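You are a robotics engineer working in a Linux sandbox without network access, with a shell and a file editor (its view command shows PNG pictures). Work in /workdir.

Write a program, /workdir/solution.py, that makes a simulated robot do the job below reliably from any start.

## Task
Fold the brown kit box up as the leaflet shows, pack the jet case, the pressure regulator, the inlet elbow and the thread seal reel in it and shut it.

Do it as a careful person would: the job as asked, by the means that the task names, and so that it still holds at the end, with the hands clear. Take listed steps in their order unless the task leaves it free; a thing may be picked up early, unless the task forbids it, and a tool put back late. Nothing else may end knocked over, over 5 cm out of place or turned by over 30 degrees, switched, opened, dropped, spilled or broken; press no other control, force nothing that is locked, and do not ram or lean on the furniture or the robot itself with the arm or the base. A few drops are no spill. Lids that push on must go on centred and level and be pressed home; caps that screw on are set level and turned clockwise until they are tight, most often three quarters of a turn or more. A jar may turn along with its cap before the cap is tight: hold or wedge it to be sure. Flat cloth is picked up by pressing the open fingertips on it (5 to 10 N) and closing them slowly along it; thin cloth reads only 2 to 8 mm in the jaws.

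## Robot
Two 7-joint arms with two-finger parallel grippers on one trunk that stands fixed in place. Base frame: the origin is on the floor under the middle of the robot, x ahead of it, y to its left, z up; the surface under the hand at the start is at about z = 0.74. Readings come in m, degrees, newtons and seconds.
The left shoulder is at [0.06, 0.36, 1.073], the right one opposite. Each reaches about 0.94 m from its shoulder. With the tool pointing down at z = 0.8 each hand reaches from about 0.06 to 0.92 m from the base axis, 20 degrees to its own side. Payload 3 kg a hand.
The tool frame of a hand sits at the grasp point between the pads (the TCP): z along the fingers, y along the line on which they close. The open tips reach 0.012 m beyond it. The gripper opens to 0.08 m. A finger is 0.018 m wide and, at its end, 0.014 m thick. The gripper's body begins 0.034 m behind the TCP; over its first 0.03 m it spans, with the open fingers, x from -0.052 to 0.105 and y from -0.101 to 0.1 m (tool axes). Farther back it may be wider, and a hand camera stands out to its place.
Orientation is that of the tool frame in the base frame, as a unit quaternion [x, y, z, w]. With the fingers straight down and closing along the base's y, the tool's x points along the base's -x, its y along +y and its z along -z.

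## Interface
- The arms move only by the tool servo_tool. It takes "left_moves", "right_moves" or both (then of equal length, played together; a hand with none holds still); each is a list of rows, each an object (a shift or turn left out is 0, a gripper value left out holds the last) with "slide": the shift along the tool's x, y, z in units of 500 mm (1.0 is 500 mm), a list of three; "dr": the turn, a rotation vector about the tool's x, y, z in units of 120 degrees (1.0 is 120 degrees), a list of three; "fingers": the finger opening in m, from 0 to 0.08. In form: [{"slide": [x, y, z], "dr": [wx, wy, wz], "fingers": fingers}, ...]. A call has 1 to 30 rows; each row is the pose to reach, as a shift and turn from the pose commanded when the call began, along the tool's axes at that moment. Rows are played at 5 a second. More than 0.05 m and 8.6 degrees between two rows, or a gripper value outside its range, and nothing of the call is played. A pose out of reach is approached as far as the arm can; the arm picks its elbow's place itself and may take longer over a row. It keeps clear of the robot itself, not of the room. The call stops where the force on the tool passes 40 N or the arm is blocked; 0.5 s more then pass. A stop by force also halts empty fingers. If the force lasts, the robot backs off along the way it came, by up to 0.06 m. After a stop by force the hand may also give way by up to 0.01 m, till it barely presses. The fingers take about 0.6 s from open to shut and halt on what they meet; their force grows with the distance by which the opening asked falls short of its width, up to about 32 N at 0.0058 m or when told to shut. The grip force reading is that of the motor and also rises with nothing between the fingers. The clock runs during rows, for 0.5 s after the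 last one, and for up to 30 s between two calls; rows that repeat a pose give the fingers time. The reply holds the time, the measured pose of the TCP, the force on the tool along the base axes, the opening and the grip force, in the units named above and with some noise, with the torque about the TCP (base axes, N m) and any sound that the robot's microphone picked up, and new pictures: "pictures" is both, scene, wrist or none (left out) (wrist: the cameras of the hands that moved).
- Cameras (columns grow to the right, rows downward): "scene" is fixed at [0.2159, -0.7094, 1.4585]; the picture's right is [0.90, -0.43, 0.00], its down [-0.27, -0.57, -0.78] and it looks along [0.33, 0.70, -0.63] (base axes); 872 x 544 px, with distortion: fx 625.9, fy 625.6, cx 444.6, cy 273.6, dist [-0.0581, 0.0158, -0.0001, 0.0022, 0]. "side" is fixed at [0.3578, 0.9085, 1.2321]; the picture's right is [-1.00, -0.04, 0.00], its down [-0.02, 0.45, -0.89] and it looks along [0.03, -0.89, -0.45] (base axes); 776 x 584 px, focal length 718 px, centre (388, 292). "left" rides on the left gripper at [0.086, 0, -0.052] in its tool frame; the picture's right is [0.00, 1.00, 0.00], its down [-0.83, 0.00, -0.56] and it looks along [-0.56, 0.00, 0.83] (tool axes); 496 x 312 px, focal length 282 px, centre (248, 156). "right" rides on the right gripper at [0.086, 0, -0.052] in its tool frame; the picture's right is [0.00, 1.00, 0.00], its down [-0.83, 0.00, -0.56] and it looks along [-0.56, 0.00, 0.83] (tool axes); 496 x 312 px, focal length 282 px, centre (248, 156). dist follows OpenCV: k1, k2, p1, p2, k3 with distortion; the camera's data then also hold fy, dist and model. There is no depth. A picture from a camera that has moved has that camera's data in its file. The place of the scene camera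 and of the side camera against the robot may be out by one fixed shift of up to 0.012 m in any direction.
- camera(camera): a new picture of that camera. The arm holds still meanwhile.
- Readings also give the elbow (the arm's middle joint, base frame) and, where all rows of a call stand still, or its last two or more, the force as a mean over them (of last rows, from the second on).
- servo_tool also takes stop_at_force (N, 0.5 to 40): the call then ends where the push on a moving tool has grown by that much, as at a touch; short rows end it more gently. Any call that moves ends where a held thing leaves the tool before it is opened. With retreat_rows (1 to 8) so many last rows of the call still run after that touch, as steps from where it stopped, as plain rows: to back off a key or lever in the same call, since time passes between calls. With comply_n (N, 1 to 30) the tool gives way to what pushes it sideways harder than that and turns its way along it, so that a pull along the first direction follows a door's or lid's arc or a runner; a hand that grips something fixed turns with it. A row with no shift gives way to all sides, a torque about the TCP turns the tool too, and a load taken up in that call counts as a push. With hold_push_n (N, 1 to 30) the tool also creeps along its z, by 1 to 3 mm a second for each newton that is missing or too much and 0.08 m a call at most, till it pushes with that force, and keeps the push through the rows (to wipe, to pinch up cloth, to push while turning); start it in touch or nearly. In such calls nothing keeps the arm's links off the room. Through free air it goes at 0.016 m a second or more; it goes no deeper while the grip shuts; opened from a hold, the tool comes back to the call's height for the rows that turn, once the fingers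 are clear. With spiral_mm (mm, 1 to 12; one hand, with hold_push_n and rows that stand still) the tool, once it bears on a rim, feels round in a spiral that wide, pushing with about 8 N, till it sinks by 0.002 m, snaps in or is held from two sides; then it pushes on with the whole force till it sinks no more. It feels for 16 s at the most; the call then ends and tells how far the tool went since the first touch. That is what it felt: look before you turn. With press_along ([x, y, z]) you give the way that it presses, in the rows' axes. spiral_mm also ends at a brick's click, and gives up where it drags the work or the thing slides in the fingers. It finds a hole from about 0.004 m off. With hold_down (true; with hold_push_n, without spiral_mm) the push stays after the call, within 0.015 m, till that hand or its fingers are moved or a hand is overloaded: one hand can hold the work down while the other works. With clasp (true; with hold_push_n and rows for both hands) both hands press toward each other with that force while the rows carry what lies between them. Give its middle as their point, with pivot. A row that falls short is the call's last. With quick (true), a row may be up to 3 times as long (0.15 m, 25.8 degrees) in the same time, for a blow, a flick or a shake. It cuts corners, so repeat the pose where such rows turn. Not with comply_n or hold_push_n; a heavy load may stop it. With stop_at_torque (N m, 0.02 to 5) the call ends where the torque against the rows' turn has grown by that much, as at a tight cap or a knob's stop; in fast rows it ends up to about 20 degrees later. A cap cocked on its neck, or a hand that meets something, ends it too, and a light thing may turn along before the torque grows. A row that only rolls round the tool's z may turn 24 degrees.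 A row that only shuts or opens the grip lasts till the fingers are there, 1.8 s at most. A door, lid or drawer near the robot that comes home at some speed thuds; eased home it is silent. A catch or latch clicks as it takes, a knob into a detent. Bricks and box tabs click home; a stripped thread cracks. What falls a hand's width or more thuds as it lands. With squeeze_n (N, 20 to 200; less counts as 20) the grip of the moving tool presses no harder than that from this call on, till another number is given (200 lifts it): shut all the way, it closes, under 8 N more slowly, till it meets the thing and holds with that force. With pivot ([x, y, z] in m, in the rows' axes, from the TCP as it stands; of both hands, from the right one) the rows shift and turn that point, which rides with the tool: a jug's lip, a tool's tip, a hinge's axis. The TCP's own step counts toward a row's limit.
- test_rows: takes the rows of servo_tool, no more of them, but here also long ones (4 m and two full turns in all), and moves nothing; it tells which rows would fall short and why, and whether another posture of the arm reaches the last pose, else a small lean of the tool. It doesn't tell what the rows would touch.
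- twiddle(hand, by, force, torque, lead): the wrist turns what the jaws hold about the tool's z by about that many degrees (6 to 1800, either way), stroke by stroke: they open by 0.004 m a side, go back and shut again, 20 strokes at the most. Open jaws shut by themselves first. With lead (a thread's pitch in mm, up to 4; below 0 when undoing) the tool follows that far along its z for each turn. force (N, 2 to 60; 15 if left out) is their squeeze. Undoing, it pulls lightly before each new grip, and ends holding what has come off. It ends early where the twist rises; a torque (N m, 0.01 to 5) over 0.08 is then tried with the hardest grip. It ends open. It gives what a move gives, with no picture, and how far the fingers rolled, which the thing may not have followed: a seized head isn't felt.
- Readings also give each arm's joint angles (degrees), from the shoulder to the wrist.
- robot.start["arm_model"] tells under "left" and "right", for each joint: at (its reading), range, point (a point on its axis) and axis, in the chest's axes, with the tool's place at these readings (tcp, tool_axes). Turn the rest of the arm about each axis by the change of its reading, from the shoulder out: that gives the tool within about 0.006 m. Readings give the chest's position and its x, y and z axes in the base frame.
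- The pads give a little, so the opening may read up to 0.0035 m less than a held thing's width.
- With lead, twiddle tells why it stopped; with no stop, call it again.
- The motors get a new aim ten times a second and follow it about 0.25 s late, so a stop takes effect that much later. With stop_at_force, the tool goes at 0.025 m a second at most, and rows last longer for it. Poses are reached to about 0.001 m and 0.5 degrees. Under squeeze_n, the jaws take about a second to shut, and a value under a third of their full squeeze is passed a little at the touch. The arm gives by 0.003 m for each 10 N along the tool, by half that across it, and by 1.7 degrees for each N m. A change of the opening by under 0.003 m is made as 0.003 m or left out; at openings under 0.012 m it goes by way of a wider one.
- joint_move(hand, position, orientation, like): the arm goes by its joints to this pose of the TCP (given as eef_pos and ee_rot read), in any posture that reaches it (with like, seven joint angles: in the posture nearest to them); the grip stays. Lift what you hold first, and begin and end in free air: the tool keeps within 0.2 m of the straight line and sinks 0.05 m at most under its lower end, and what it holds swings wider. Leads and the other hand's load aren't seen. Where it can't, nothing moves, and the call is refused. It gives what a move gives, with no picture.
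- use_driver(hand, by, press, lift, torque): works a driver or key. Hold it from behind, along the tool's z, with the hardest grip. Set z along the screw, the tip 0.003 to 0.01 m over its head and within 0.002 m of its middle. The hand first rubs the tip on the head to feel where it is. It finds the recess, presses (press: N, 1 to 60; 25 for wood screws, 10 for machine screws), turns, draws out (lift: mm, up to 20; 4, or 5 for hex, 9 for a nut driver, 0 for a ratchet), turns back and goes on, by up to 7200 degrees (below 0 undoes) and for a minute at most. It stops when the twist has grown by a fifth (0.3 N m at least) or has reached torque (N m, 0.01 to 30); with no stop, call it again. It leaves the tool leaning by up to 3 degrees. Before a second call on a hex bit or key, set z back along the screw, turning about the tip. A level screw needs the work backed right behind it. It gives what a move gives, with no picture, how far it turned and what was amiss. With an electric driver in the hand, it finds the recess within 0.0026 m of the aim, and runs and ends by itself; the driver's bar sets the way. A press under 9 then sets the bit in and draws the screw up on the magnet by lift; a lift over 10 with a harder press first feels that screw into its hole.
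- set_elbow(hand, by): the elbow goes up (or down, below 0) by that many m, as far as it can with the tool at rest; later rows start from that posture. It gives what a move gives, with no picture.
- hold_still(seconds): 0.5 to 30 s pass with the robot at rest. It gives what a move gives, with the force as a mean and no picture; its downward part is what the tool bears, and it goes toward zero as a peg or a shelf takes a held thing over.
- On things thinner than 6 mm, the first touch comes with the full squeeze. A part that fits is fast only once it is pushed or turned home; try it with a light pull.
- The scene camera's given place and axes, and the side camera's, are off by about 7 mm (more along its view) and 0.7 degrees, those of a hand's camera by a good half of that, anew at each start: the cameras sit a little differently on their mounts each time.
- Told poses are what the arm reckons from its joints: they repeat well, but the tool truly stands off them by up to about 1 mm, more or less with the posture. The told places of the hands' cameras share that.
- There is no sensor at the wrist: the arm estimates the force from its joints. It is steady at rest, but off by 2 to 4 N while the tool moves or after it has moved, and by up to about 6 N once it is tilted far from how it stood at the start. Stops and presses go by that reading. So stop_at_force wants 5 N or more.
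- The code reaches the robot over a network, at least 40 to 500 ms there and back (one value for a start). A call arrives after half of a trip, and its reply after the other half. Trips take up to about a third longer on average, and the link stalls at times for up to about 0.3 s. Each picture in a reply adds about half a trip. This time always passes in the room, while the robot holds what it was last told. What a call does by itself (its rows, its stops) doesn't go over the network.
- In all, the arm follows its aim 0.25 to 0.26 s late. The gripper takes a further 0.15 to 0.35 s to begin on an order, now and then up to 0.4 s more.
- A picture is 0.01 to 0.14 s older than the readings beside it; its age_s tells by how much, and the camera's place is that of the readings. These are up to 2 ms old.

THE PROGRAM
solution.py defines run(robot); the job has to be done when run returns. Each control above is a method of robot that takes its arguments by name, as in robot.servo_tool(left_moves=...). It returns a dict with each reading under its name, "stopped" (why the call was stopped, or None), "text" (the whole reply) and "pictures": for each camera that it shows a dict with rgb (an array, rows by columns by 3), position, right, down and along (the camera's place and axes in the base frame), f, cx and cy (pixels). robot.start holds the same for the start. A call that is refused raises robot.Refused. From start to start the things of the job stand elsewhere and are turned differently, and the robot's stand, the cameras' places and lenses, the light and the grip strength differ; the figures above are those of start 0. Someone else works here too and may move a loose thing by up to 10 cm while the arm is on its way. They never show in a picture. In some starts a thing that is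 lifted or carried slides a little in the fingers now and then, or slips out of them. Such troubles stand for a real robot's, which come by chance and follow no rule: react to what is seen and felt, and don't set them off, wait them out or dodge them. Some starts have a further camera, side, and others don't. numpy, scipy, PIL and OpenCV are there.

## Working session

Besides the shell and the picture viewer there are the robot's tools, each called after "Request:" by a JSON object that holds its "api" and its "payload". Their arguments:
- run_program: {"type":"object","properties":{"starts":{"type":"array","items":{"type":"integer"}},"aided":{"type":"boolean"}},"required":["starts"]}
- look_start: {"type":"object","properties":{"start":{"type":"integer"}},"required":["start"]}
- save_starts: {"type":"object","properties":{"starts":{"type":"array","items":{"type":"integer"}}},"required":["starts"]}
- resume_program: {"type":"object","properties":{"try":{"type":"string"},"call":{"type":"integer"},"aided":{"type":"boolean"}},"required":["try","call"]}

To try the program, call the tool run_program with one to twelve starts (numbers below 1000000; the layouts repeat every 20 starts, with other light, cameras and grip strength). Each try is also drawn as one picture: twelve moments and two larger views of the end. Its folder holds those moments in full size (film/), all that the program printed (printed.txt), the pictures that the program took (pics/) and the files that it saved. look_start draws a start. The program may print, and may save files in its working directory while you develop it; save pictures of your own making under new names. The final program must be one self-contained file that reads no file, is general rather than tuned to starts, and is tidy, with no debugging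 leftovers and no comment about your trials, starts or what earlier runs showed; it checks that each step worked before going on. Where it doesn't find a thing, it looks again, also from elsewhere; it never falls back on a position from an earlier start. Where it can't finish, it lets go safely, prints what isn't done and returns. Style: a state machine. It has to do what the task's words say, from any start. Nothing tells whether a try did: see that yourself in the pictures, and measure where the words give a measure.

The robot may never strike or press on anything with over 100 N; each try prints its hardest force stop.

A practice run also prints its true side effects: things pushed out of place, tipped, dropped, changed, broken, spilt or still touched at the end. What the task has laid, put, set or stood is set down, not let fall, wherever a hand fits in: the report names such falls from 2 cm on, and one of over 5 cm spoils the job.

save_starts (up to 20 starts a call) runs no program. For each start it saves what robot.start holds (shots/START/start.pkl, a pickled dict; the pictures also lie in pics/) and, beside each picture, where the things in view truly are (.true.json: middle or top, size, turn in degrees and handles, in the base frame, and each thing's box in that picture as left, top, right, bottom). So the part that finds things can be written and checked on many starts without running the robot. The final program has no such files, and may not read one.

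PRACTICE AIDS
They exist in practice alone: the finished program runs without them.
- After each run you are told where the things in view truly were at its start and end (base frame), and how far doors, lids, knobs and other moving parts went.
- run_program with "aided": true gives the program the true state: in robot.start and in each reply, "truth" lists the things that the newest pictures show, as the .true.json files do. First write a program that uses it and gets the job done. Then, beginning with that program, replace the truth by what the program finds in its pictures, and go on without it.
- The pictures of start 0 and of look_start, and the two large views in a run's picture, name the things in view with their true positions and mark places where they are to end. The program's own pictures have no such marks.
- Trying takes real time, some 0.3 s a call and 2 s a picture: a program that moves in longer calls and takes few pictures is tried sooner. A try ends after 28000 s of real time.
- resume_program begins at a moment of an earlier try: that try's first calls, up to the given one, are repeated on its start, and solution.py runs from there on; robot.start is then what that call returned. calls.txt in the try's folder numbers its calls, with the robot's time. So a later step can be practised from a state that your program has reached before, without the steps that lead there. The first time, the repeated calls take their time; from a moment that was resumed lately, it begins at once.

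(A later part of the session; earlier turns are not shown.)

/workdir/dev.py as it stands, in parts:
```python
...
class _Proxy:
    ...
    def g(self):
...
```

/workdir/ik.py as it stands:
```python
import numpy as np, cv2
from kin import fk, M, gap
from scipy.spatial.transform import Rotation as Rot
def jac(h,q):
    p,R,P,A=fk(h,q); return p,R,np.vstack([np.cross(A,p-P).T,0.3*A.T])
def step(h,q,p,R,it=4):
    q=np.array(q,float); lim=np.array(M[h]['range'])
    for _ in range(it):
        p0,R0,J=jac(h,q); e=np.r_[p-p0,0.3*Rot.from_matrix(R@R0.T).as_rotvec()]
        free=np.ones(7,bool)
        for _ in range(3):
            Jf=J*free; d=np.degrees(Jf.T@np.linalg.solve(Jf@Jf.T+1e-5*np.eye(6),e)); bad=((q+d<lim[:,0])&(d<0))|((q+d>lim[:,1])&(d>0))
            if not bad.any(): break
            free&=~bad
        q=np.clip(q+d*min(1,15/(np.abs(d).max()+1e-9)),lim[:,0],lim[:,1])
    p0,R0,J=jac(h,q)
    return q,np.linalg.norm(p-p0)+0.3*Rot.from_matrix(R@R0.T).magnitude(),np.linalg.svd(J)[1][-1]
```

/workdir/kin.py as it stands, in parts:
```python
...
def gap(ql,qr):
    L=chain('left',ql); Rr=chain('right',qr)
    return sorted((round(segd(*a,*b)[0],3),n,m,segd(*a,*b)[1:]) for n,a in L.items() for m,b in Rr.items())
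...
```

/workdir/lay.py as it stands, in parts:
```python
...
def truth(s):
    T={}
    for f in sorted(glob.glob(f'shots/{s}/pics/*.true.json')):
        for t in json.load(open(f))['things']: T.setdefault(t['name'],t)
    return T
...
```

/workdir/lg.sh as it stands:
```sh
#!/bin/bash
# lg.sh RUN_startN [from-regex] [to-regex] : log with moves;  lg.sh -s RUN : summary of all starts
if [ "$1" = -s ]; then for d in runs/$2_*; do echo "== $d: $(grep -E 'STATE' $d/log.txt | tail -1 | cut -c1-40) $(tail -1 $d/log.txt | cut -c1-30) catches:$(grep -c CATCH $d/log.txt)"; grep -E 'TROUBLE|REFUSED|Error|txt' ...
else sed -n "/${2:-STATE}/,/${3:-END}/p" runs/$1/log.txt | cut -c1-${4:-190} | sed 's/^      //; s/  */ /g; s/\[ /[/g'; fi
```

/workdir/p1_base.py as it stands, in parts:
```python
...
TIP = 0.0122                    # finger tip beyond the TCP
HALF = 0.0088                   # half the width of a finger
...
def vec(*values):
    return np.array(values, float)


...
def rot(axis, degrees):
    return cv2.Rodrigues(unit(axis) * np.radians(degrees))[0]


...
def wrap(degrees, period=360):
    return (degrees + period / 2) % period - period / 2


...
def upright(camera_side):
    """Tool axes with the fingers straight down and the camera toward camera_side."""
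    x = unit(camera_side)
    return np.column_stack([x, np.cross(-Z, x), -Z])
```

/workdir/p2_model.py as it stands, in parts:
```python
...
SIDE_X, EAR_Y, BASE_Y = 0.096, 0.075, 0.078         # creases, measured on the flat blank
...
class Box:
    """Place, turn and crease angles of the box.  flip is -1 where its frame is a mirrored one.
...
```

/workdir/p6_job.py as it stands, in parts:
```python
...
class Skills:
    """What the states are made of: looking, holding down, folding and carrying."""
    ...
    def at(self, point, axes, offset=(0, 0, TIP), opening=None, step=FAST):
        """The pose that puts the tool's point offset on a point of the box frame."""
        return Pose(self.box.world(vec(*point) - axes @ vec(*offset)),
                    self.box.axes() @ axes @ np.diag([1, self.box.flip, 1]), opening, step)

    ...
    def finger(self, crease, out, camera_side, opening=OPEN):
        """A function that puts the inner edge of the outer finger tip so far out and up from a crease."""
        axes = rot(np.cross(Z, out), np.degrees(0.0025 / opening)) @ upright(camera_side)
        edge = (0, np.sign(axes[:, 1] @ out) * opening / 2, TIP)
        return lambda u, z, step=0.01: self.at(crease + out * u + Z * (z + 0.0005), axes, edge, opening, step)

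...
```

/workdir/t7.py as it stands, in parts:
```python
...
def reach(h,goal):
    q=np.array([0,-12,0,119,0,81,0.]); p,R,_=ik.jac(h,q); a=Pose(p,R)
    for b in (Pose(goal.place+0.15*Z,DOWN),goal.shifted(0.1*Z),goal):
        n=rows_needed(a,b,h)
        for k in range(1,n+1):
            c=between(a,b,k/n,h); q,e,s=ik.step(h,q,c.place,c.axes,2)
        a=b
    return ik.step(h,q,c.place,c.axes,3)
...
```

```bash
cd /workdir; ./lg.sh 047_start3 'STATE front_wall' 'TROUBLE roll' 170; ./lg.sh 047_start7 'STATE front_wall' END 150 | sed -n '8,24p'
```

```text
#170 t289 STATE front_wall
#171 t291 s l [-19.5 280.1 172.3] F[-0.1 0.8 1.6] w80.0 q[14 -13 6 160 3 32 -41]
#171 t291 s r [-19.9 -159.8 172.8] F[-0.4 1.7 0.1] w80.0 q[30 -11 -7 158 -2 33 -36]
#175 t291 fit n358 sh0.001 (0.434,-0.050,0.7) err(-1.0,-0.6,-0.3) tilt0 front=3/1 top=-2/1 inner=-2/-0 Sf=90 EfF=84/79 EfB=84 Sn=91/90 EnF=83/79 EnB=83
#176 t296 s l [-4.3 164.2 119.7] F[0. 1.7 2.4] w80.0 q[21 6 12 150 73 24 16]
#177 t299 s l [0.9 122.6 44.9] F[-0.4 1.3 3.9] w80.0 q[20 23 13 139 100 29 27]
#178 t302 s l [1.1 123. 17.3] F[-4.1 3. 27. ] w80.0 q[20 28 12 137 103 29 22] BW=-0
#179 t304 s r [-0.4 -200.6 152.4] F[-3.9 1.8 0. ] w80.0 q[30 -6 -14 158 -3 29 -73]
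#181 t304 fit n98 sh0.004 (0.435,-0.050,0.7) err(-0.5,-1.3,-0.3) tilt0 Sf=90/90 EfF=83 EfB=84/79 Sn=90/90 EnF=83 EnB=83/79
#182 t308 s r [-0.1 -151.6 27. ] F[-1.3 1.6 1.3] w80.0 q[29 20 -3 152 20 8 7]
#183 t310 s r [-0.5 -148.4 14. ] F[0.4 1.3 0.1] w80.0 q[28 23 -2 151 20 6 6]
#184 t311 s r [0.1 -141.7 13.9] F[1.2 -2.9 -0.8] w80.0 q[30 23 -2 150 20 7 7]
#185 t312 s r [0.3 -141.5 13.6] F[-0.4 -8.3 0.1] w80.0 q[30 23 -2 150 20 7 8]
#186 t318 s r [2.1 -2.7 76.6] F[-3.4 -22.7 14.9] w80.0 q[43 18 -3 141 15 18 26] B[0.437, -0.047, 0.741]1.0 IW=13 WT=88 FW=67 RFE=93 LFE=92 RS=86
#188 t321 s r [-0.1 -118.7 119.8] F[-0.2 0.5 -0.8] w80.0 q[39 3 -12 153 6 23 21] IW=3 WT=46 FW=32 LFE=81 RFE=80
#189 t324 s r [-0. -199.8 152.4] F[-2.2 0.4 -0.3] w80.0 q[33 -6 -17 157 -4 29 -71] LS=86
#191 t324 fit n32 sh0.135 (0.438,-0.088,0.5) err(0.8,-40.6,-0.5) tilt0 front=89 top=-0/46 inner=-0/3 Sf=88/86 EfF=83 EfB=84/79 Sn=88/86 EnF=83 EnB=83/79
#191 t324 TROUBLE front_wall the box is not where it was ['front_wall', 'check', 'track']
#192 t326 s l [1.8 125.6 17.1] F[-1.3 6.8 26. ] w80.0 q[20 28 12 137 103 29 22]
#193 t327 s r [0.1 -199.7 152.3] F[-2.1 0.4 -0.3] w80.0 q[33 -6 -17 157 -4 29 -71]
#194 t331 s l [52. 470.1 299.7] F[1. -0.2 1.5] w80.0 q[-2 -19 -6 144 -2 55 -6]
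#194 t331 s r [41.6 -370.5 300.4] F[0.2 0.8 -1. ] w80.0 q[12 -20 -20 144 -8 56 -2]
#195 t334 s l [70.2 349.4 429.7] F[0.8 1. 2. ] w0.0 q[4 -1 2 102 3 108 6]
#195 t334 s r [64.1 -250.6 429.7] F[-0.4 1.3 -0.3] w0.0 q[18 -1 -12 102 3 108 6]
#200 t337 s l [90.5 349.2 410.2] F[-0.1 0. 2. ] w0.0 q[4 -12 3 119 1 81 6]
#200 t337 s r [83.3 -250.6 410.7] F[-1.6 1.9 0.4] w0.0 q[18 -12 -10 119 -1 81 9]
#204 t337 fit n810 sh0.000 (0.436,-0.047,0.9) err(0.5,-0.4,-0.1) tilt0 front=31/32 top=47/46 inner=4/3 Sf=86 EfF=83/80 EfB=84 Sn=86 EnF=83/81 EnB=84
#204 t337 STATE front_wall
#205 t342 s l [-18.9 279.8 171.9] F[0.3 0.3 1.3] w79.7 q[16 -12 4 160 1 32 -40]
#205 t342 s r [-19.3 -160. 172.6] F[-0.9 0.4 -0.8] w79.5 q[30 -10 -8 157 -2 33 -36]
#209 t342 fit n396 sh0.000 (0.436,-0.047,1.1) err(-0.1,-0.4,0.1) tilt0 front=31/32 top=54/46 inner=-5/3 Sf=86 EfF=83/80 EfB=83 Sn=87/86 EnF=83/81 EnB=83
#210 t348 s l [-3.8 163. 144.5] F[0.6 1.8 2.2] w79.7 q[24 2 8 151 68 27 22]
#211 t350 s l [1.5 123.2 45.5] F[1.3 1.4 1.7] w79.7 q[25 23 7 140 100 31 27]
#212 t353 s l [1.1 123. 16.9] F[-4.1 3. 27.2] w79.7 q[25 28 7 137 104 32 22]
#213 t355 s r [-0.1 -200. 152.7] F[-0.8 2.1 0.4] w79.5 q[30 -6 -14 157 -3 29 -73]
#215 t355 fit n111 sh0.000 (0.437,-0.046,0.7) err(0.7,0.6,-0.3) tilt0 front=31 top=55/46 inner=-4/3 Sf=87/86 EfF=83 EfB=83/79 Sn=87/86 EnF=83 EnB=83/79
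#215 t355 STATE roll_over
#216 t360 s r [0. -194.5 50.7] F[0. 0. 0.5] w59.5 q[32 19 -24 148 83 47 -68]
#217 t366 s r [-0.5 -67.2 28.3] F[-1.7 0.8 0.7] w23.5 q[68 27 -28 142 43 18 1] IW=57 FW=90 WT=99 LFE=91 RFE=91 LS=90
#217 t366 txt ['stopped in row 25 (right hand): the held thing left the tool; the commanded pose is now the measured one']
#217 t366 TROUBLE roll_over stopped in row 25 (right hand): the held thing left the tool; the commanded pose is now the measured one ['roll_over', 'move', 'play', 'send']
#183 t345 s l [-0.2 -200.4 152.7] F[-0.2 -1.5 1.5] w80.1 q[37 1 -23 149 1 31 -77]
#185 t345 fit n102 sh0.004 (0.484,0.054,-0.5) err(0.5,2.9,0.5) tilt0 front=2 inner=2/-0 Sf=91/90 EfF=81 EfB=84/80 Sn=90/89 EnF=83 EnB=83/80
#186 t350 s l [-0.1 -151.5 28.6] F[0.2 0.9 1.4] w80.1 q[41 24 -16 143 32 15 -5]
#187 t352 s l [-0. -148.1 15.6] F[1.1 -0.8 0. ] w80.1 q[39 27 -14 142 34 14 -6]
#188 t354 s l [-0. -141. 15.8] F[2.3 -2.5 0.2] w80.1 q[40 27 -14 141 33 14 -5]
#189 t355 s l [-0.2 -140.6 15.8] F[2.6 -7.5 0.4] w80.1 q[40 27 -14 141 33 14 -5]
#190 t361 s l [2.2 -2.4 74.9] F[-2.4 -20.3 13.1] w80.1 q[55 23 -17 133 27 23 14] B[0.486, 0.049, 0.741]179.0
#192 t364 s l [-0.3 -117.8 119.2] F[-0.8 -1.1 0.8] w80.1 q[53 10 -28 144 14 26 12]
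#193 t368 s l [-0.5 -200. 152.7] F[0.1 0.6 -0.2] w80.1 q[40 0 -26 149 0 31 -77]
#195 t368 fit n94 sh0.003 (0.486,0.052,-1.1) err(0.2,2.9,-0.1) tilt0 front=5 top=-2/-0 inner=-2/-0 Sf=91/90 EfF=81 EfB=84/80 Sn=90/89 EnF=83 EnB=83/
#196 t372 s l [-0.8 -152.2 28.4] F[-0.1 -1.4 0.9] w80.1 q[42 25 -17 142 34 16 -7]
#197 t375 s l [0.2 -148.3 15.8] F[0.2 0.3 0.7] w80.1 q[42 28 -16 141 37 15 -9]
#198 t376 s l [-0.2 -140.4 15.8] F[0.2 -0. 1.3] w80.1 q[43 28 -16 140 37 15 -8]
#199 t378 s l [-0.2 -136.8 16.1] F[0.4 -0. 0.3] w80.1 q[44 28 -16 140 36 15 -7]
#200 t379 s l [-0. -134. 16.1] F[0.9 -0.2 1.4] w80.1 q[44 28 -16 140 36 15 -7]
#201 t380 s l [-0.1 -130.9 16.6] F[1.5 0.3 0.9] w80.1 q[44 28 -16 140 36 15 -6]
#202 t386 s l [1.4 -3.1 75.4] F[-3.7 -20.3 14.5] w80.1 q[57 24 -20 133 30 24 11]
```

```bash
cd /workdir && ./lg.sh 047_start19 'STATE near_side' 'END' 150 | grep -v ' r \[' | sed -n '3,50p'; for s in 3 7; do grep -E 'fit n' runs/047_start$s/log.txt | sed -n '3,16p' | cut -c1-130; done
```

```text
#43 t67 fit n256 sh0.000 (0.506,-0.206,35.4) err(-0.1,-0.1,-0.6) tilt0
#47 t81 s l [-50.8 150.3 132.2] F[-0.5 -1.2 0.7] w80.0 q[45 21 11 123 -7 36 6]
#48 t81 fit n57 sh0.000 (0.507,-0.207,35.8) err(0.5,-0.6,-0.2) tilt0
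#49 t83 s l [-114.1 -22.2 101.1] F[-0.5 0.3 0.7] w80.0 q[54 52 9 73 -11 56 12]
#49 t83 txt ['left hand out of reach, approached as far as the arm can: row 6 (row 6: the arm would meet the other arm; short by 0.005 m and 0.0 deg
#49 t83 TROUBLE near_side an arm does not reach ['near_side', 'fold_side', 'raise_edge', 'catch_edge']
#50 t84 s l [-113.9 -21.9 101.1] F[-0.7 -0.1 0.3] w80.0 q[54 52 9 73 -11 55 12]
#52 t91 s l [345.3 524.1 299.8] F[-0.4 -0.8 0.1] w80.0 q[13 -21 -20 144 -9 55 -1]
#54 t94 s l [290.7 414.6 429.2] F[-0.9 -0.7 0.5] w0.0 q[19 -1 -13 103 3 108 6]
#57 t98 s l [306.7 402.9 410.2] F[-1.3 -0.6 1.4] w0.0 q[20 -13 -11 119 -1 81 9]
#59 t98 fit n467 sh0.000 (0.507,-0.207,35.3) err(1.2,-0.6,-0.7) tilt0 Sn=2/-0
#59 t98 STATE near_side
#60 t103 s l [-20.1 279.6 171.1] F[-0.5 0.2 -0.5] w80.0 q[41 -2 12 148 1 33 28]
#62 t103 fit n255 sh0.000 (0.506,-0.206,35.4) err(0.4,-0.1,-0.6) tilt0
#66 t117 s l [-49.8 150.5 131.8] F[-0.7 0.2 0.9] w80.0 q[42 21 14 123 -9 36 8]
#67 t117 fit n56 sh0.000 (0.507,-0.207,36.0) err(-0.4,-0.8,0.0) tilt0
#68 t120 s l [-114.9 -27.6 27.4] F[-0.9 -1.3 1.9] w80.0 q[54 62 10 68 -14 52 14]
#69 t122 s l [-111.3 -27.1 13.8] F[-2.9 -0.2 2.1] w80.0 q[54 63 10 67 -14 51 13]
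#70 t124 s l [-105.6 -27.2 13.8] F[-5.5 1. 3. ] w80.0 q[53 63 10 67 -14 51 12]
#71 t125 s l [-104.4 -27. 13.7] F[-8.1 0.7 3.3] w80.0 q[53 63 10 67 -14 51 12]
#72 t126 s l [-103. -26.4 13.6] F[-10.5 -0.5 2.9] w80.0 q[53 63 10 68 -14 50 12] B[0.51, -0.204, 0.741]35.0
#73 t128 s l [-101.8 -26.6 13.7] F[-13.3 2.1 3.2] w80.0 q[53 63 10 68 -14 51 12]
#74 t132 s l [-113.7 -26.9 69.9] F[-0.3 -0.2 1.2] w80.0 q[53 57 11 70 -14 54 13] LS=4
#75 t134 s l [-49.6 150. 131.4] F[-0.3 -0.1 -0.4] w80.0 q[42 22 15 123 -10 36 9]
#76 t134 fit n53 sh0.000 (0.511,-0.204,34.5) err(-0.8,-1.2,-0.5) tilt0 Sn=2
#77 t138 s l [-115.2 -27.2 25.8] F[-0.8 -0.2 0.3] w80.0 q[54 61 10 69 -13 51 12]
#78 t140 s l [-111.9 -27.6 13.6] F[-4. 0.8 3.1] w80.0 q[54 63 10 68 -13 50 12]
#79 t142 s l [-105.4 -27.3 13.4] F[-7.2 1.2 2.4] w80.0 q[53 62 10 68 -13 50 11]
#80 t143 s l [-105.1 -27.2 13.3] F[-11.8 -0.1 1.7] w80.0 q[53 62 10 69 -13 50 11]
#81 t144 s l [-104.3 -26.9 13.6] F[-13.5 0.5 2.4] w80.0 q[53 62 10 69 -13 50 10] B[0.513, -0.203, 0.741]34.0
#82 t146 s l [-103.3 -26.5 13.5] F[-14.9 3.1 2.4] w80.1 q[53 62 10 69 -13 50 10]
#83 t150 s l [-113.6 -26.9 69.9] F[-1.1 -0.4 -0.4] w80.0 q[53 56 10 72 -13 54 12] LS=29
#84 t152 s l [-49.1 150. 132.3] F[0.1 -1.1 -0.9] w80.0 q[41 21 14 123 -9 36 6]
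#85 t152 fit n50 sh0.000 (0.512,-0.202,32.8) err(-3.5,-0.0,-1.2) tilt0 Sn=9
#86 t156 s l [-114.3 -27.3 25.6] F[-0.6 -0.8 0.2] w80.0 q[53 60 11 72 -15 50 11]
#87 t158 s l [-111.5 -27.7 13.6] F[-1.9 0.2 3.3] w80.0 q[53 62 11 71 -15 49 10]
#88 t160 s l [-102.3 -26.8 13.5] F[-3. -0.7 3. ] w80.0 q[52 61 11 71 -14 49 10]
#89 t161 s l [-99.6 -27.5 13.8] F[-2.9 0.1 3. ] w80.0 q[52 61 11 71 -14 49 9]
#90 t162 s l [-97.2 -27.5 13.6] F[-3. 1. 3.2] w80.0 q[52 61 10 71 -14 49 9]
#91 t164 s l [-93.4 -27.5 13.8] F[-1.5 1.5 2.6] w80.0 q[51 61 10 71 -14 49 9]
#92 t168 s l [-113. -26.7 69.4] F[0.2 -0.1 0.7] w80.0 q[52 55 11 74 -14 52 11]
#93 t170 s l [-49.5 150.2 132.1] F[-2.3 -0.5 -0.1] w80.0 q[39 21 15 124 -9 36 4]
#94 t170 fit n54 sh0.000 (0.513,-0.204,33.5) err(-1.2,-0.5,-0.5) tilt0 Sn=16
#95 t173 s l [-114.9 -27.6 26.2] F[-0.8 -0.2 1.2] w80.0 q[53 61 11 70 -15 50 11]
#96 t176 s l [-111.3 -27.3 13.9] F[-2.6 -0.5 2.3] w80.0 q[53 62 11 69 -15 50 11]
#97 t177 s l [-102.9 -27. 13.8] F[-2.7 1. 2.6] w80.0 q[52 62 11 70 -15 50 10]
#98 t179 s l [-100. -27.7 13.8] F[-2.7 1. 1.7] w80.0 q[52 62 11 70 -15 50 10]
#99 t180 s l [-96.4 -27.4 13.6] F[-2.6 0.6 2.5] w80.0 q[51 62 11 70 -15 50 10]
#43 t56   fit n404 sh0.001 (0.451,-0.161,-12.0) err(-0.6,-0.6,0.0) tilt0
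#48 t68   fit n106 sh0.000 (0.451,-0.161,-11.9) err(-0.8,-0.8,0.1) tilt0
#57 t83   fit n98 sh0.000 (0.454,-0.162,-12.8) err(-1.6,0.1,0.2) tilt0 Sn=4
#65 t98   fit n87 sh0.000 (0.455,-0.162,-13.0) err(-1.9,0.1,0.0) tilt0 Sn=44
#76 t115   fit n108 sh0.000 (0.455,-0.162,-13.0) err(-2.0,-0.2,-0.0) tilt0 Sn=92 EnF=-29/-30 EnB=-29/-30
#80 t123   fit n386 sh0.001 (0.455,-0.163,-12.7) err(-0.8,-0.8,0.3) tilt0 Sn=90/90 EnF=-30/-30 EnB=-30
#88 t137   fit n366 sh0.001 (0.435,-0.050,-0.0) err(-0.5,-1.0,-0.0) tilt0 Sn=90/90 EnF=-30/-30 EnB=-30
#91 t139   fit n373 sh0.001 (0.435,-0.050,-0.1) err(-0.7,-1.1,-0.1) tilt0 Sn=90/90 EnF=-30/-30 EnB=-29
#96 t151   fit n122 sh0.000 (0.435,-0.050,-0.4) err(-0.8,-0.6,-0.4) tilt0 Sn=93/90 EnF=-30/-30 EnB=-29
#105 t167   fit n113 sh0.000 (0.435,-0.049,0.7) err(0.7,-0.3,-0.3) tilt0 Sf=9 Sn=92/90 EnF=-30/-30 EnB=-29
#115 t184   fit n106 sh0.000 (0.434,-0.049,0.7) err(0.8,0.2,-0.3) tilt0 Sf=39 Sn=92/90 EnF=-30/-30 EnB=-30
#127 t202   fit n126 sh0.000 (0.434,-0.049,0.7) err(-0.1,0.4,-0.3) tilt0 Sf=90 EfF=-24/-24 EfB=-23/-24 Sn=92/90 EnF=-30/-30 EnB=-3
#131 t208   fit n383 sh0.001 (0.433,-0.050,0.7) err(-0.6,-0.8,-0.3) tilt0 Sf=90 EfF=-23/-24 EfB=-23 Sn=90/90 EnF=-30/-30 EnB=-30
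#170 t289   fit n356 sh0.002 (0.434,-0.050,0.8) err(-0.8,-0.6,-0.2) tilt0 Sf=90 EfF=84/79 EfB=84 Sn=91/90 EnF=84/79 EnB=84
#49 t78   fit n265 sh0.000 (0.445,-0.035,-21.1) err(-0.1,-0.1,-0.1) tilt0 Sn=2
#54 t91   fit n95 sh0.000 (0.444,-0.034,-21.4) err(-0.7,0.9,-0.4) tilt0
#63 t108   fit n92 sh0.000 (0.450,-0.035,-20.4) err(-1.0,0.7,0.6) tilt0 Sn=2
#73 t126   fit n73 sh0.000 (0.452,-0.037,-19.7) err(-1.5,0.3,0.3) tilt0 Sn=46
#83 t142   fit n95 sh0.000 (0.453,-0.036,-19.7) err(-1.3,0.7,0.3) tilt0 Sn=90 EnF=-20/-21 EnB=-20/-21
#87 t150   fit n287 sh0.000 (0.452,-0.036,-19.5) err(0.1,-0.3,0.5) tilt0 Sn=88 EnF=-21/-21 EnB=-22
#95 t166   fit n338 sh0.000 (0.486,0.051,-0.2) err(-0.2,0.1,-0.2) tilt0 Sn=88/88 EnF=-22/-21 EnB=-20
#98 t168   fit n322 sh0.001 (0.485,0.051,-0.0) err(-1.0,0.2,-0.0) tilt0 Sn=89/88 EnF=-21/-21 EnB=-19
#103 t181   fit n106 sh0.000 (0.486,0.052,0.2) err(-0.4,0.6,0.2) tilt0 Sn=91/88 EnF=-21/-21 EnB=-20
#111 t197   fit n89 sh0.000 (0.484,0.051,-1.0) err(1.3,-0.0,0.0) tilt0 Sf=11 Sn=90/88 EnF=-21/-21 EnB=-20
#119 t214   fit n76 sh0.000 (0.483,0.051,-1.0) err(0.4,-0.5,0.0) tilt0 Sf=37 Sn=91/88 EnF=-21/-21 EnB=-20
#131 t233   fit n98 sh0.000 (0.483,0.051,-0.9) err(0.3,-0.4,0.1) tilt0 Sf=92 EfF=-28/-32 EfB=-30/-33 Sn=91/88 EnF=-21/-21 EnB=-20
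#135 t241   fit n341 sh0.000 (0.483,0.052,-1.0) err(-0.1,-0.5,-0.0) tilt0 Sf=92 EfF=-32/-32 EfB=-32 Sn=89/88 EnF=-21/-21 EnB=-20
#174 t328   fit n270 sh0.000 (0.483,0.051,-0.9) err(-0.5,0.1,0.1) tilt0 Sf=90 EfF=81/80 EfB=84 Sn=90/89 EnF=84/80 EnB=84
```

```bash
cd /workdir && cat kin.py; cat t7.py | head -50; grep -E '^      #(46|65) ' runs/047_start19/log.txt | cut -c1-120
```

```text
import numpy as np, pickle
from scipy.spatial.transform import Rotation as Rot
M=pickle.load(open('/workdir/shots/13/start.pkl','rb'))['arm_model']
CH=np.array([0,0,1.0731])
def fk(h,q):
    m=M[h]; R=np.eye(3); t=np.zeros(3); pts=[]; ax=[]
    for a,p,q0,qi in zip(m['axis'],m['point'],m['at'],q):
        a=np.array(a)/np.linalg.norm(a); p=np.array(p)
        pts.append(R@p+t+CH); ax.append(R@a)
        Ri=Rot.from_rotvec(a*np.radians(qi-q0)).as_matrix()
        t=R@(p-Ri@p)+t; R=R@Ri
    return R@np.array(m['tcp'])+t+CH,R@np.array(m['tool_axes']).T,np.array(pts),np.array(ax)
def segd(a,b,c,d):
    s=np.linspace(0,1,41)[:,None]; A=a+s*(b-a); B=c+s*(d-c)
    D=np.linalg.norm(A[:,None]-B[None],axis=2); i,j=np.unravel_index(D.argmin(),D.shape); return D.min(),i/40,j/40
def chain(h,q):
    p,R,P,ax=fk(h,q)
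    return {'upper':(P[1],P[2]),'fore':(P[3],P[4]),'wrist':(P[4],P[6]),'flange':(P[6],p-R[:,2]*0.1),'hand':(p-R[:,2]*0.1,p)}
def gap(ql,qr):
    L=chain('left',ql); Rr=chain('right',qr)
    return sorted((round(segd(*a,*b)[0],3),n,m,segd(*a,*b)[1:]) for n,a in L.items() for m,b in Rr.items())
if __name__=='__main__':
    np.set_printoptions(precision=3,suppress=True)
    qr=[12.5, 34.9, 5.2, 112.7, 52.2, 49.6, 44.8]
    print(fk('right',qr)[2],fk('right',qr)[0])
    for ql in ([18.6, 31.5, 23.3, 99.3, -30.9, 99.6, 73.3],[13.6, 16.8, 23.1, 123.7, 10.5, 24.5, 46.8]):
        print(fk('left',ql)[2],fk('left',ql)[0]); print(gap(ql,qr)[:5])
exec(''.join(open(f).read()+'\n' for f in('p1_base.py','p2_model.py','p3_vision.py','p4_site.py','p5_arms.py','p6_job.py')))
import ik; from lay import truth
def reach(h,goal):
    q=np.array([0,-12,0,119,0,81,0.]); p,R,_=ik.jac(h,q); a=Pose(p,R)
    for b in (Pose(goal.place+0.15*Z,DOWN),goal.shifted(0.1*Z),goal):
        n=rows_needed(a,b,h)
        for k in range(1,n+1):
            c=between(a,b,k/n,h); q,e,s=ik.step(h,q,c.place,c.axes,2)
        a=b
    return ik.step(h,q,c.place,c.axes,3)
if __name__=='__main__':
  for s in range(20):
    B=truth(s)['brown kit box']; fl=1 if abs(B['yaw'])<90 else -1
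    K=Skills.__new__(Skills); K.box=Box(*B['centre'][:2],B['yaw'] if fl>0 else wrap(B['yaw']-180),fl); out=f"{s:2} {B['centre'][0]:.2f} {B['centre'][1]:5.2f} {K.box.state['yaw']:3.0f}"
    for e,w,hh,A in ((1,K.front,K.back,FROM_BACK),(-1,K.back,K.front,FROM_FRONT)):
        qh,eh,sh=reach(hh,K.at((0.02,0.122*e,0),A,(-HALF,0,TIP))); f=K.finger(vec(-SIDE_X,0.025*e,0),-X,-Y*e)
        qw,ew,sw=reach(w,f(0.057,0)); q2,_,_=reach(w,f(-0.038,0.005)); Q={hh:qh,w:qw}; g=ik.gap(Q['left'],Q['right'])[0]; Q[w]=q2; g2=ik.gap(Q['left'],Q['right'])[0]
        out+=f" | H{eh*1000:2.0f} s{sh:.2f} {qh[[2,4,5,6]].round().astype(int)} W s{sw:.2f} {qw[[3,4,5]].round().astype(int)} gap {g[0]:.2f} {g2[0]:.2f}"
    print(out)
      #46 t79 s r [  20.3 -124.2   17.4] F[-7.2  4.7 26.1] w79.6 q[15 45 -18 105 47 70 21]
      #65 t115 s r [  20.3 -124.3   17.3] F[-8.   5.  26.5] w80.0 q[2 43 -4 106 38 65 26]
```

```bash
cd /workdir && cat > t8.py <<'E'
from t7 import *
import kin
ql=[54,52,9,73,-11,56,12]
print(kin.gap(ql,[15,45,-18,105,47,70,21])[:3]); print(kin.gap(ql,[2,43,-4,106,38,65,26])[:3])
for s in range(20):
    B=truth(s)['brown kit box']; fl=1 if abs(B['yaw'])<90 else -1
    K=Skills.__new__(Skills); K.box=Box(*B['centre'][:2],B['yaw'] if fl>0 else wrap(B['yaw']-180),fl); out=f"{s:2} {B['centre'][0]:.2f} {B['centre'][1]:5.2f} {K.box.state['yaw']:3.0f}"
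    for lean,y,hx in ((40,-0.027,0.02),(45,-0.015,0.02),(45,-0.015,0.0)):
        qh,eh,sh=reach(K.front,K.at((hx,-0.123,0),rot(X,lean)@upright(Y),(-HALF,0,TIP))); f=K.finger(vec(-SIDE_X,y,0),-X,Y); G=[]
        for p in ((0.057,0.1),(0.057,0),(-0.038,0.005)):
            qw,ew,sw=reach(K.back,f(*p)); Q={K.front:qh,K.back:qw}; G.append(min(g[0] for g in ik.gap(Q['left'],Q['right']) if not {'hand','flange'}&set(g[1:3])))
        out+=f" | H{eh*1000:2.0f} j6 {qh[5]:3.0f} gap {np.round(G,3)}"
    print(out)
E
python3 t8.py
```

```text
[(np.float64(0.146), 'wrist', 'fore', (np.float64(0.575), np.float64(0.575))), (np.float64(0.15), 'flange', 'fore', (np.float64(0.0), np.float64(0.7))), (np.float64(0.15), 'hand', 'fore', (np.float64(0.0), np.float64(0.7)))]
[(np.float64(0.157), 'flange', 'fore', (np.float64(0.0), np.float64(0.725))), (np.float64(0.157), 'hand', 'fore', (np.float64(0.0), np.float64(0.725))), (np.float64(0.157), 'wrist', 'fore', (np.float64(0.95), np.float64(0.7)))]
 0 0.54  0.10 -24 | H 0 j6  51 gap [0.181 0.205 0.167] | H 0 j6  56 gap [0.205 0.224 0.188] | H 0 j6  55 gap [0.203 0.214 0.185]
 1 0.46 -0.11  25 | H 0 j6  46 gap [0.185 0.206 0.167] | H 0 j6  52 gap [0.21  0.225 0.188] | H 0 j6  51 gap [0.206 0.215 0.185]
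 2 0.56 -0.17  -7 | H 0 j6  38 gap [0.194 0.206 0.167] | H 0 j6  43 gap [0.221 0.225 0.188] | H 0 j6  43 gap [0.215 0.215 0.185]
 3 0.45 -0.16 -12 | H 0 j6  39 gap [0.2   0.209 0.166] | H 0 j6  46 gap [0.227 0.227 0.188] | H 0 j6  47 gap [0.219 0.216 0.185]
 4 0.46 -0.15  12 | H 0 j6  44 gap [0.19  0.207 0.166] | H 0 j6  49 gap [0.215 0.225 0.188] | H 0 j6  49 gap [0.21  0.215 0.185]
 5 0.45 -0.16 -17 | H 0 j6  40 gap [0.202 0.209 0.166] | H 0 j6  46 gap [0.228 0.227 0.188] | H 0 j6  47 gap [0.22  0.216 0.185]
 6 0.51 -0.05   8 | H 0 j6  35 gap [0.195 0.205 0.167] | H 0 j6  40 gap [0.222 0.225 0.188] | H 0 j6  40 gap [0.215 0.214 0.185]
 7 0.45 -0.04 -21 | H 0 j6  33 gap [0.196 0.205 0.168] | H 0 j6  37 gap [0.223 0.224 0.188] | H 0 j6  37 gap [0.216 0.214 0.185]
 8 0.61 -0.14   8 | H 0 j6  48 gap [0.189 0.205 0.168] | H 0 j6  52 gap [0.214 0.224 0.188] | H 0 j6  51 gap [0.211 0.214 0.185]
 9 0.63 -0.04  21 | H 0 j6  55 gap [0.187 0.205 0.168] | H 0 j6  59 gap [0.212 0.224 0.189] | H 0 j6  57 gap [0.211 0.214 0.185]
10 0.59 -0.04  31 | H 0 j6  59 gap [0.176 0.205 0.168] | H 0 j6  64 gap [0.199 0.224 0.189] | H 0 j6  62 gap [0.201 0.214 0.185]
11 0.46 -0.20  12 | H 0 j6  48 gap [0.186 0.207 0.166] | H 0 j6  53 gap [0.21  0.226 0.188] | H 0 j6  53 gap [0.205 0.215 0.185]
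12 0.52 -0.04  21 | H 0 j6  43 gap [0.191 0.205 0.168] | H 0 j6  48 gap [0.217 0.224 0.188] | H 0 j6  47 gap [0.213 0.214 0.185]
13 0.56 -0.05  10 | H 0 j6  39 gap [0.195 0.205 0.168] | H 0 j6  43 gap [0.222 0.224 0.188] | H 0 j6  42 gap [0.216 0.214 0.185]
14 0.58 -0.19  19 | H 0 j6  57 gap [0.172 0.205 0.167] | H 0 j6  62 gap [0.194 0.224 0.188] | H 0 j6  61 gap [0.193 0.214 0.185]
15 0.54 -0.07  -7 | H 0 j6  30 gap [0.195 0.206 0.167] | H 0 j6  35 gap [0.223 0.225 0.188] | H 0 j6  35 gap [0.215 0.215 0.185]
16 0.47 -0.17  25 | H 0 j6  51 gap [0.179 0.206 0.167] | H 0 j6  56 gap [0.202 0.225 0.188] | H 0 j6  56 gap [0.199 0.215 0.185]
17 0.47 -0.20 -25 | H 0 j6  40 gap [0.201 0.209 0.166] | H 0 j6  46 gap [0.228 0.227 0.188] | H 0 j6  48 gap [0.22  0.216 0.185]
18 0.46 -0.23  28 | H 0 j6  56 gap [0.172 0.207 0.166] | H 0 j6  62 gap [0.192 0.225 0.188] | H 0 j6  62 gap [0.189 0.215 0.185]
19 0.51 -0.21  36 | H 0 j6  62 gap [0.158 0.206 0.167] | H 0 j6  68 gap [0.176 0.225 0.188] | H 0 j6  67 gap [0.176 0.215 0.185]
```

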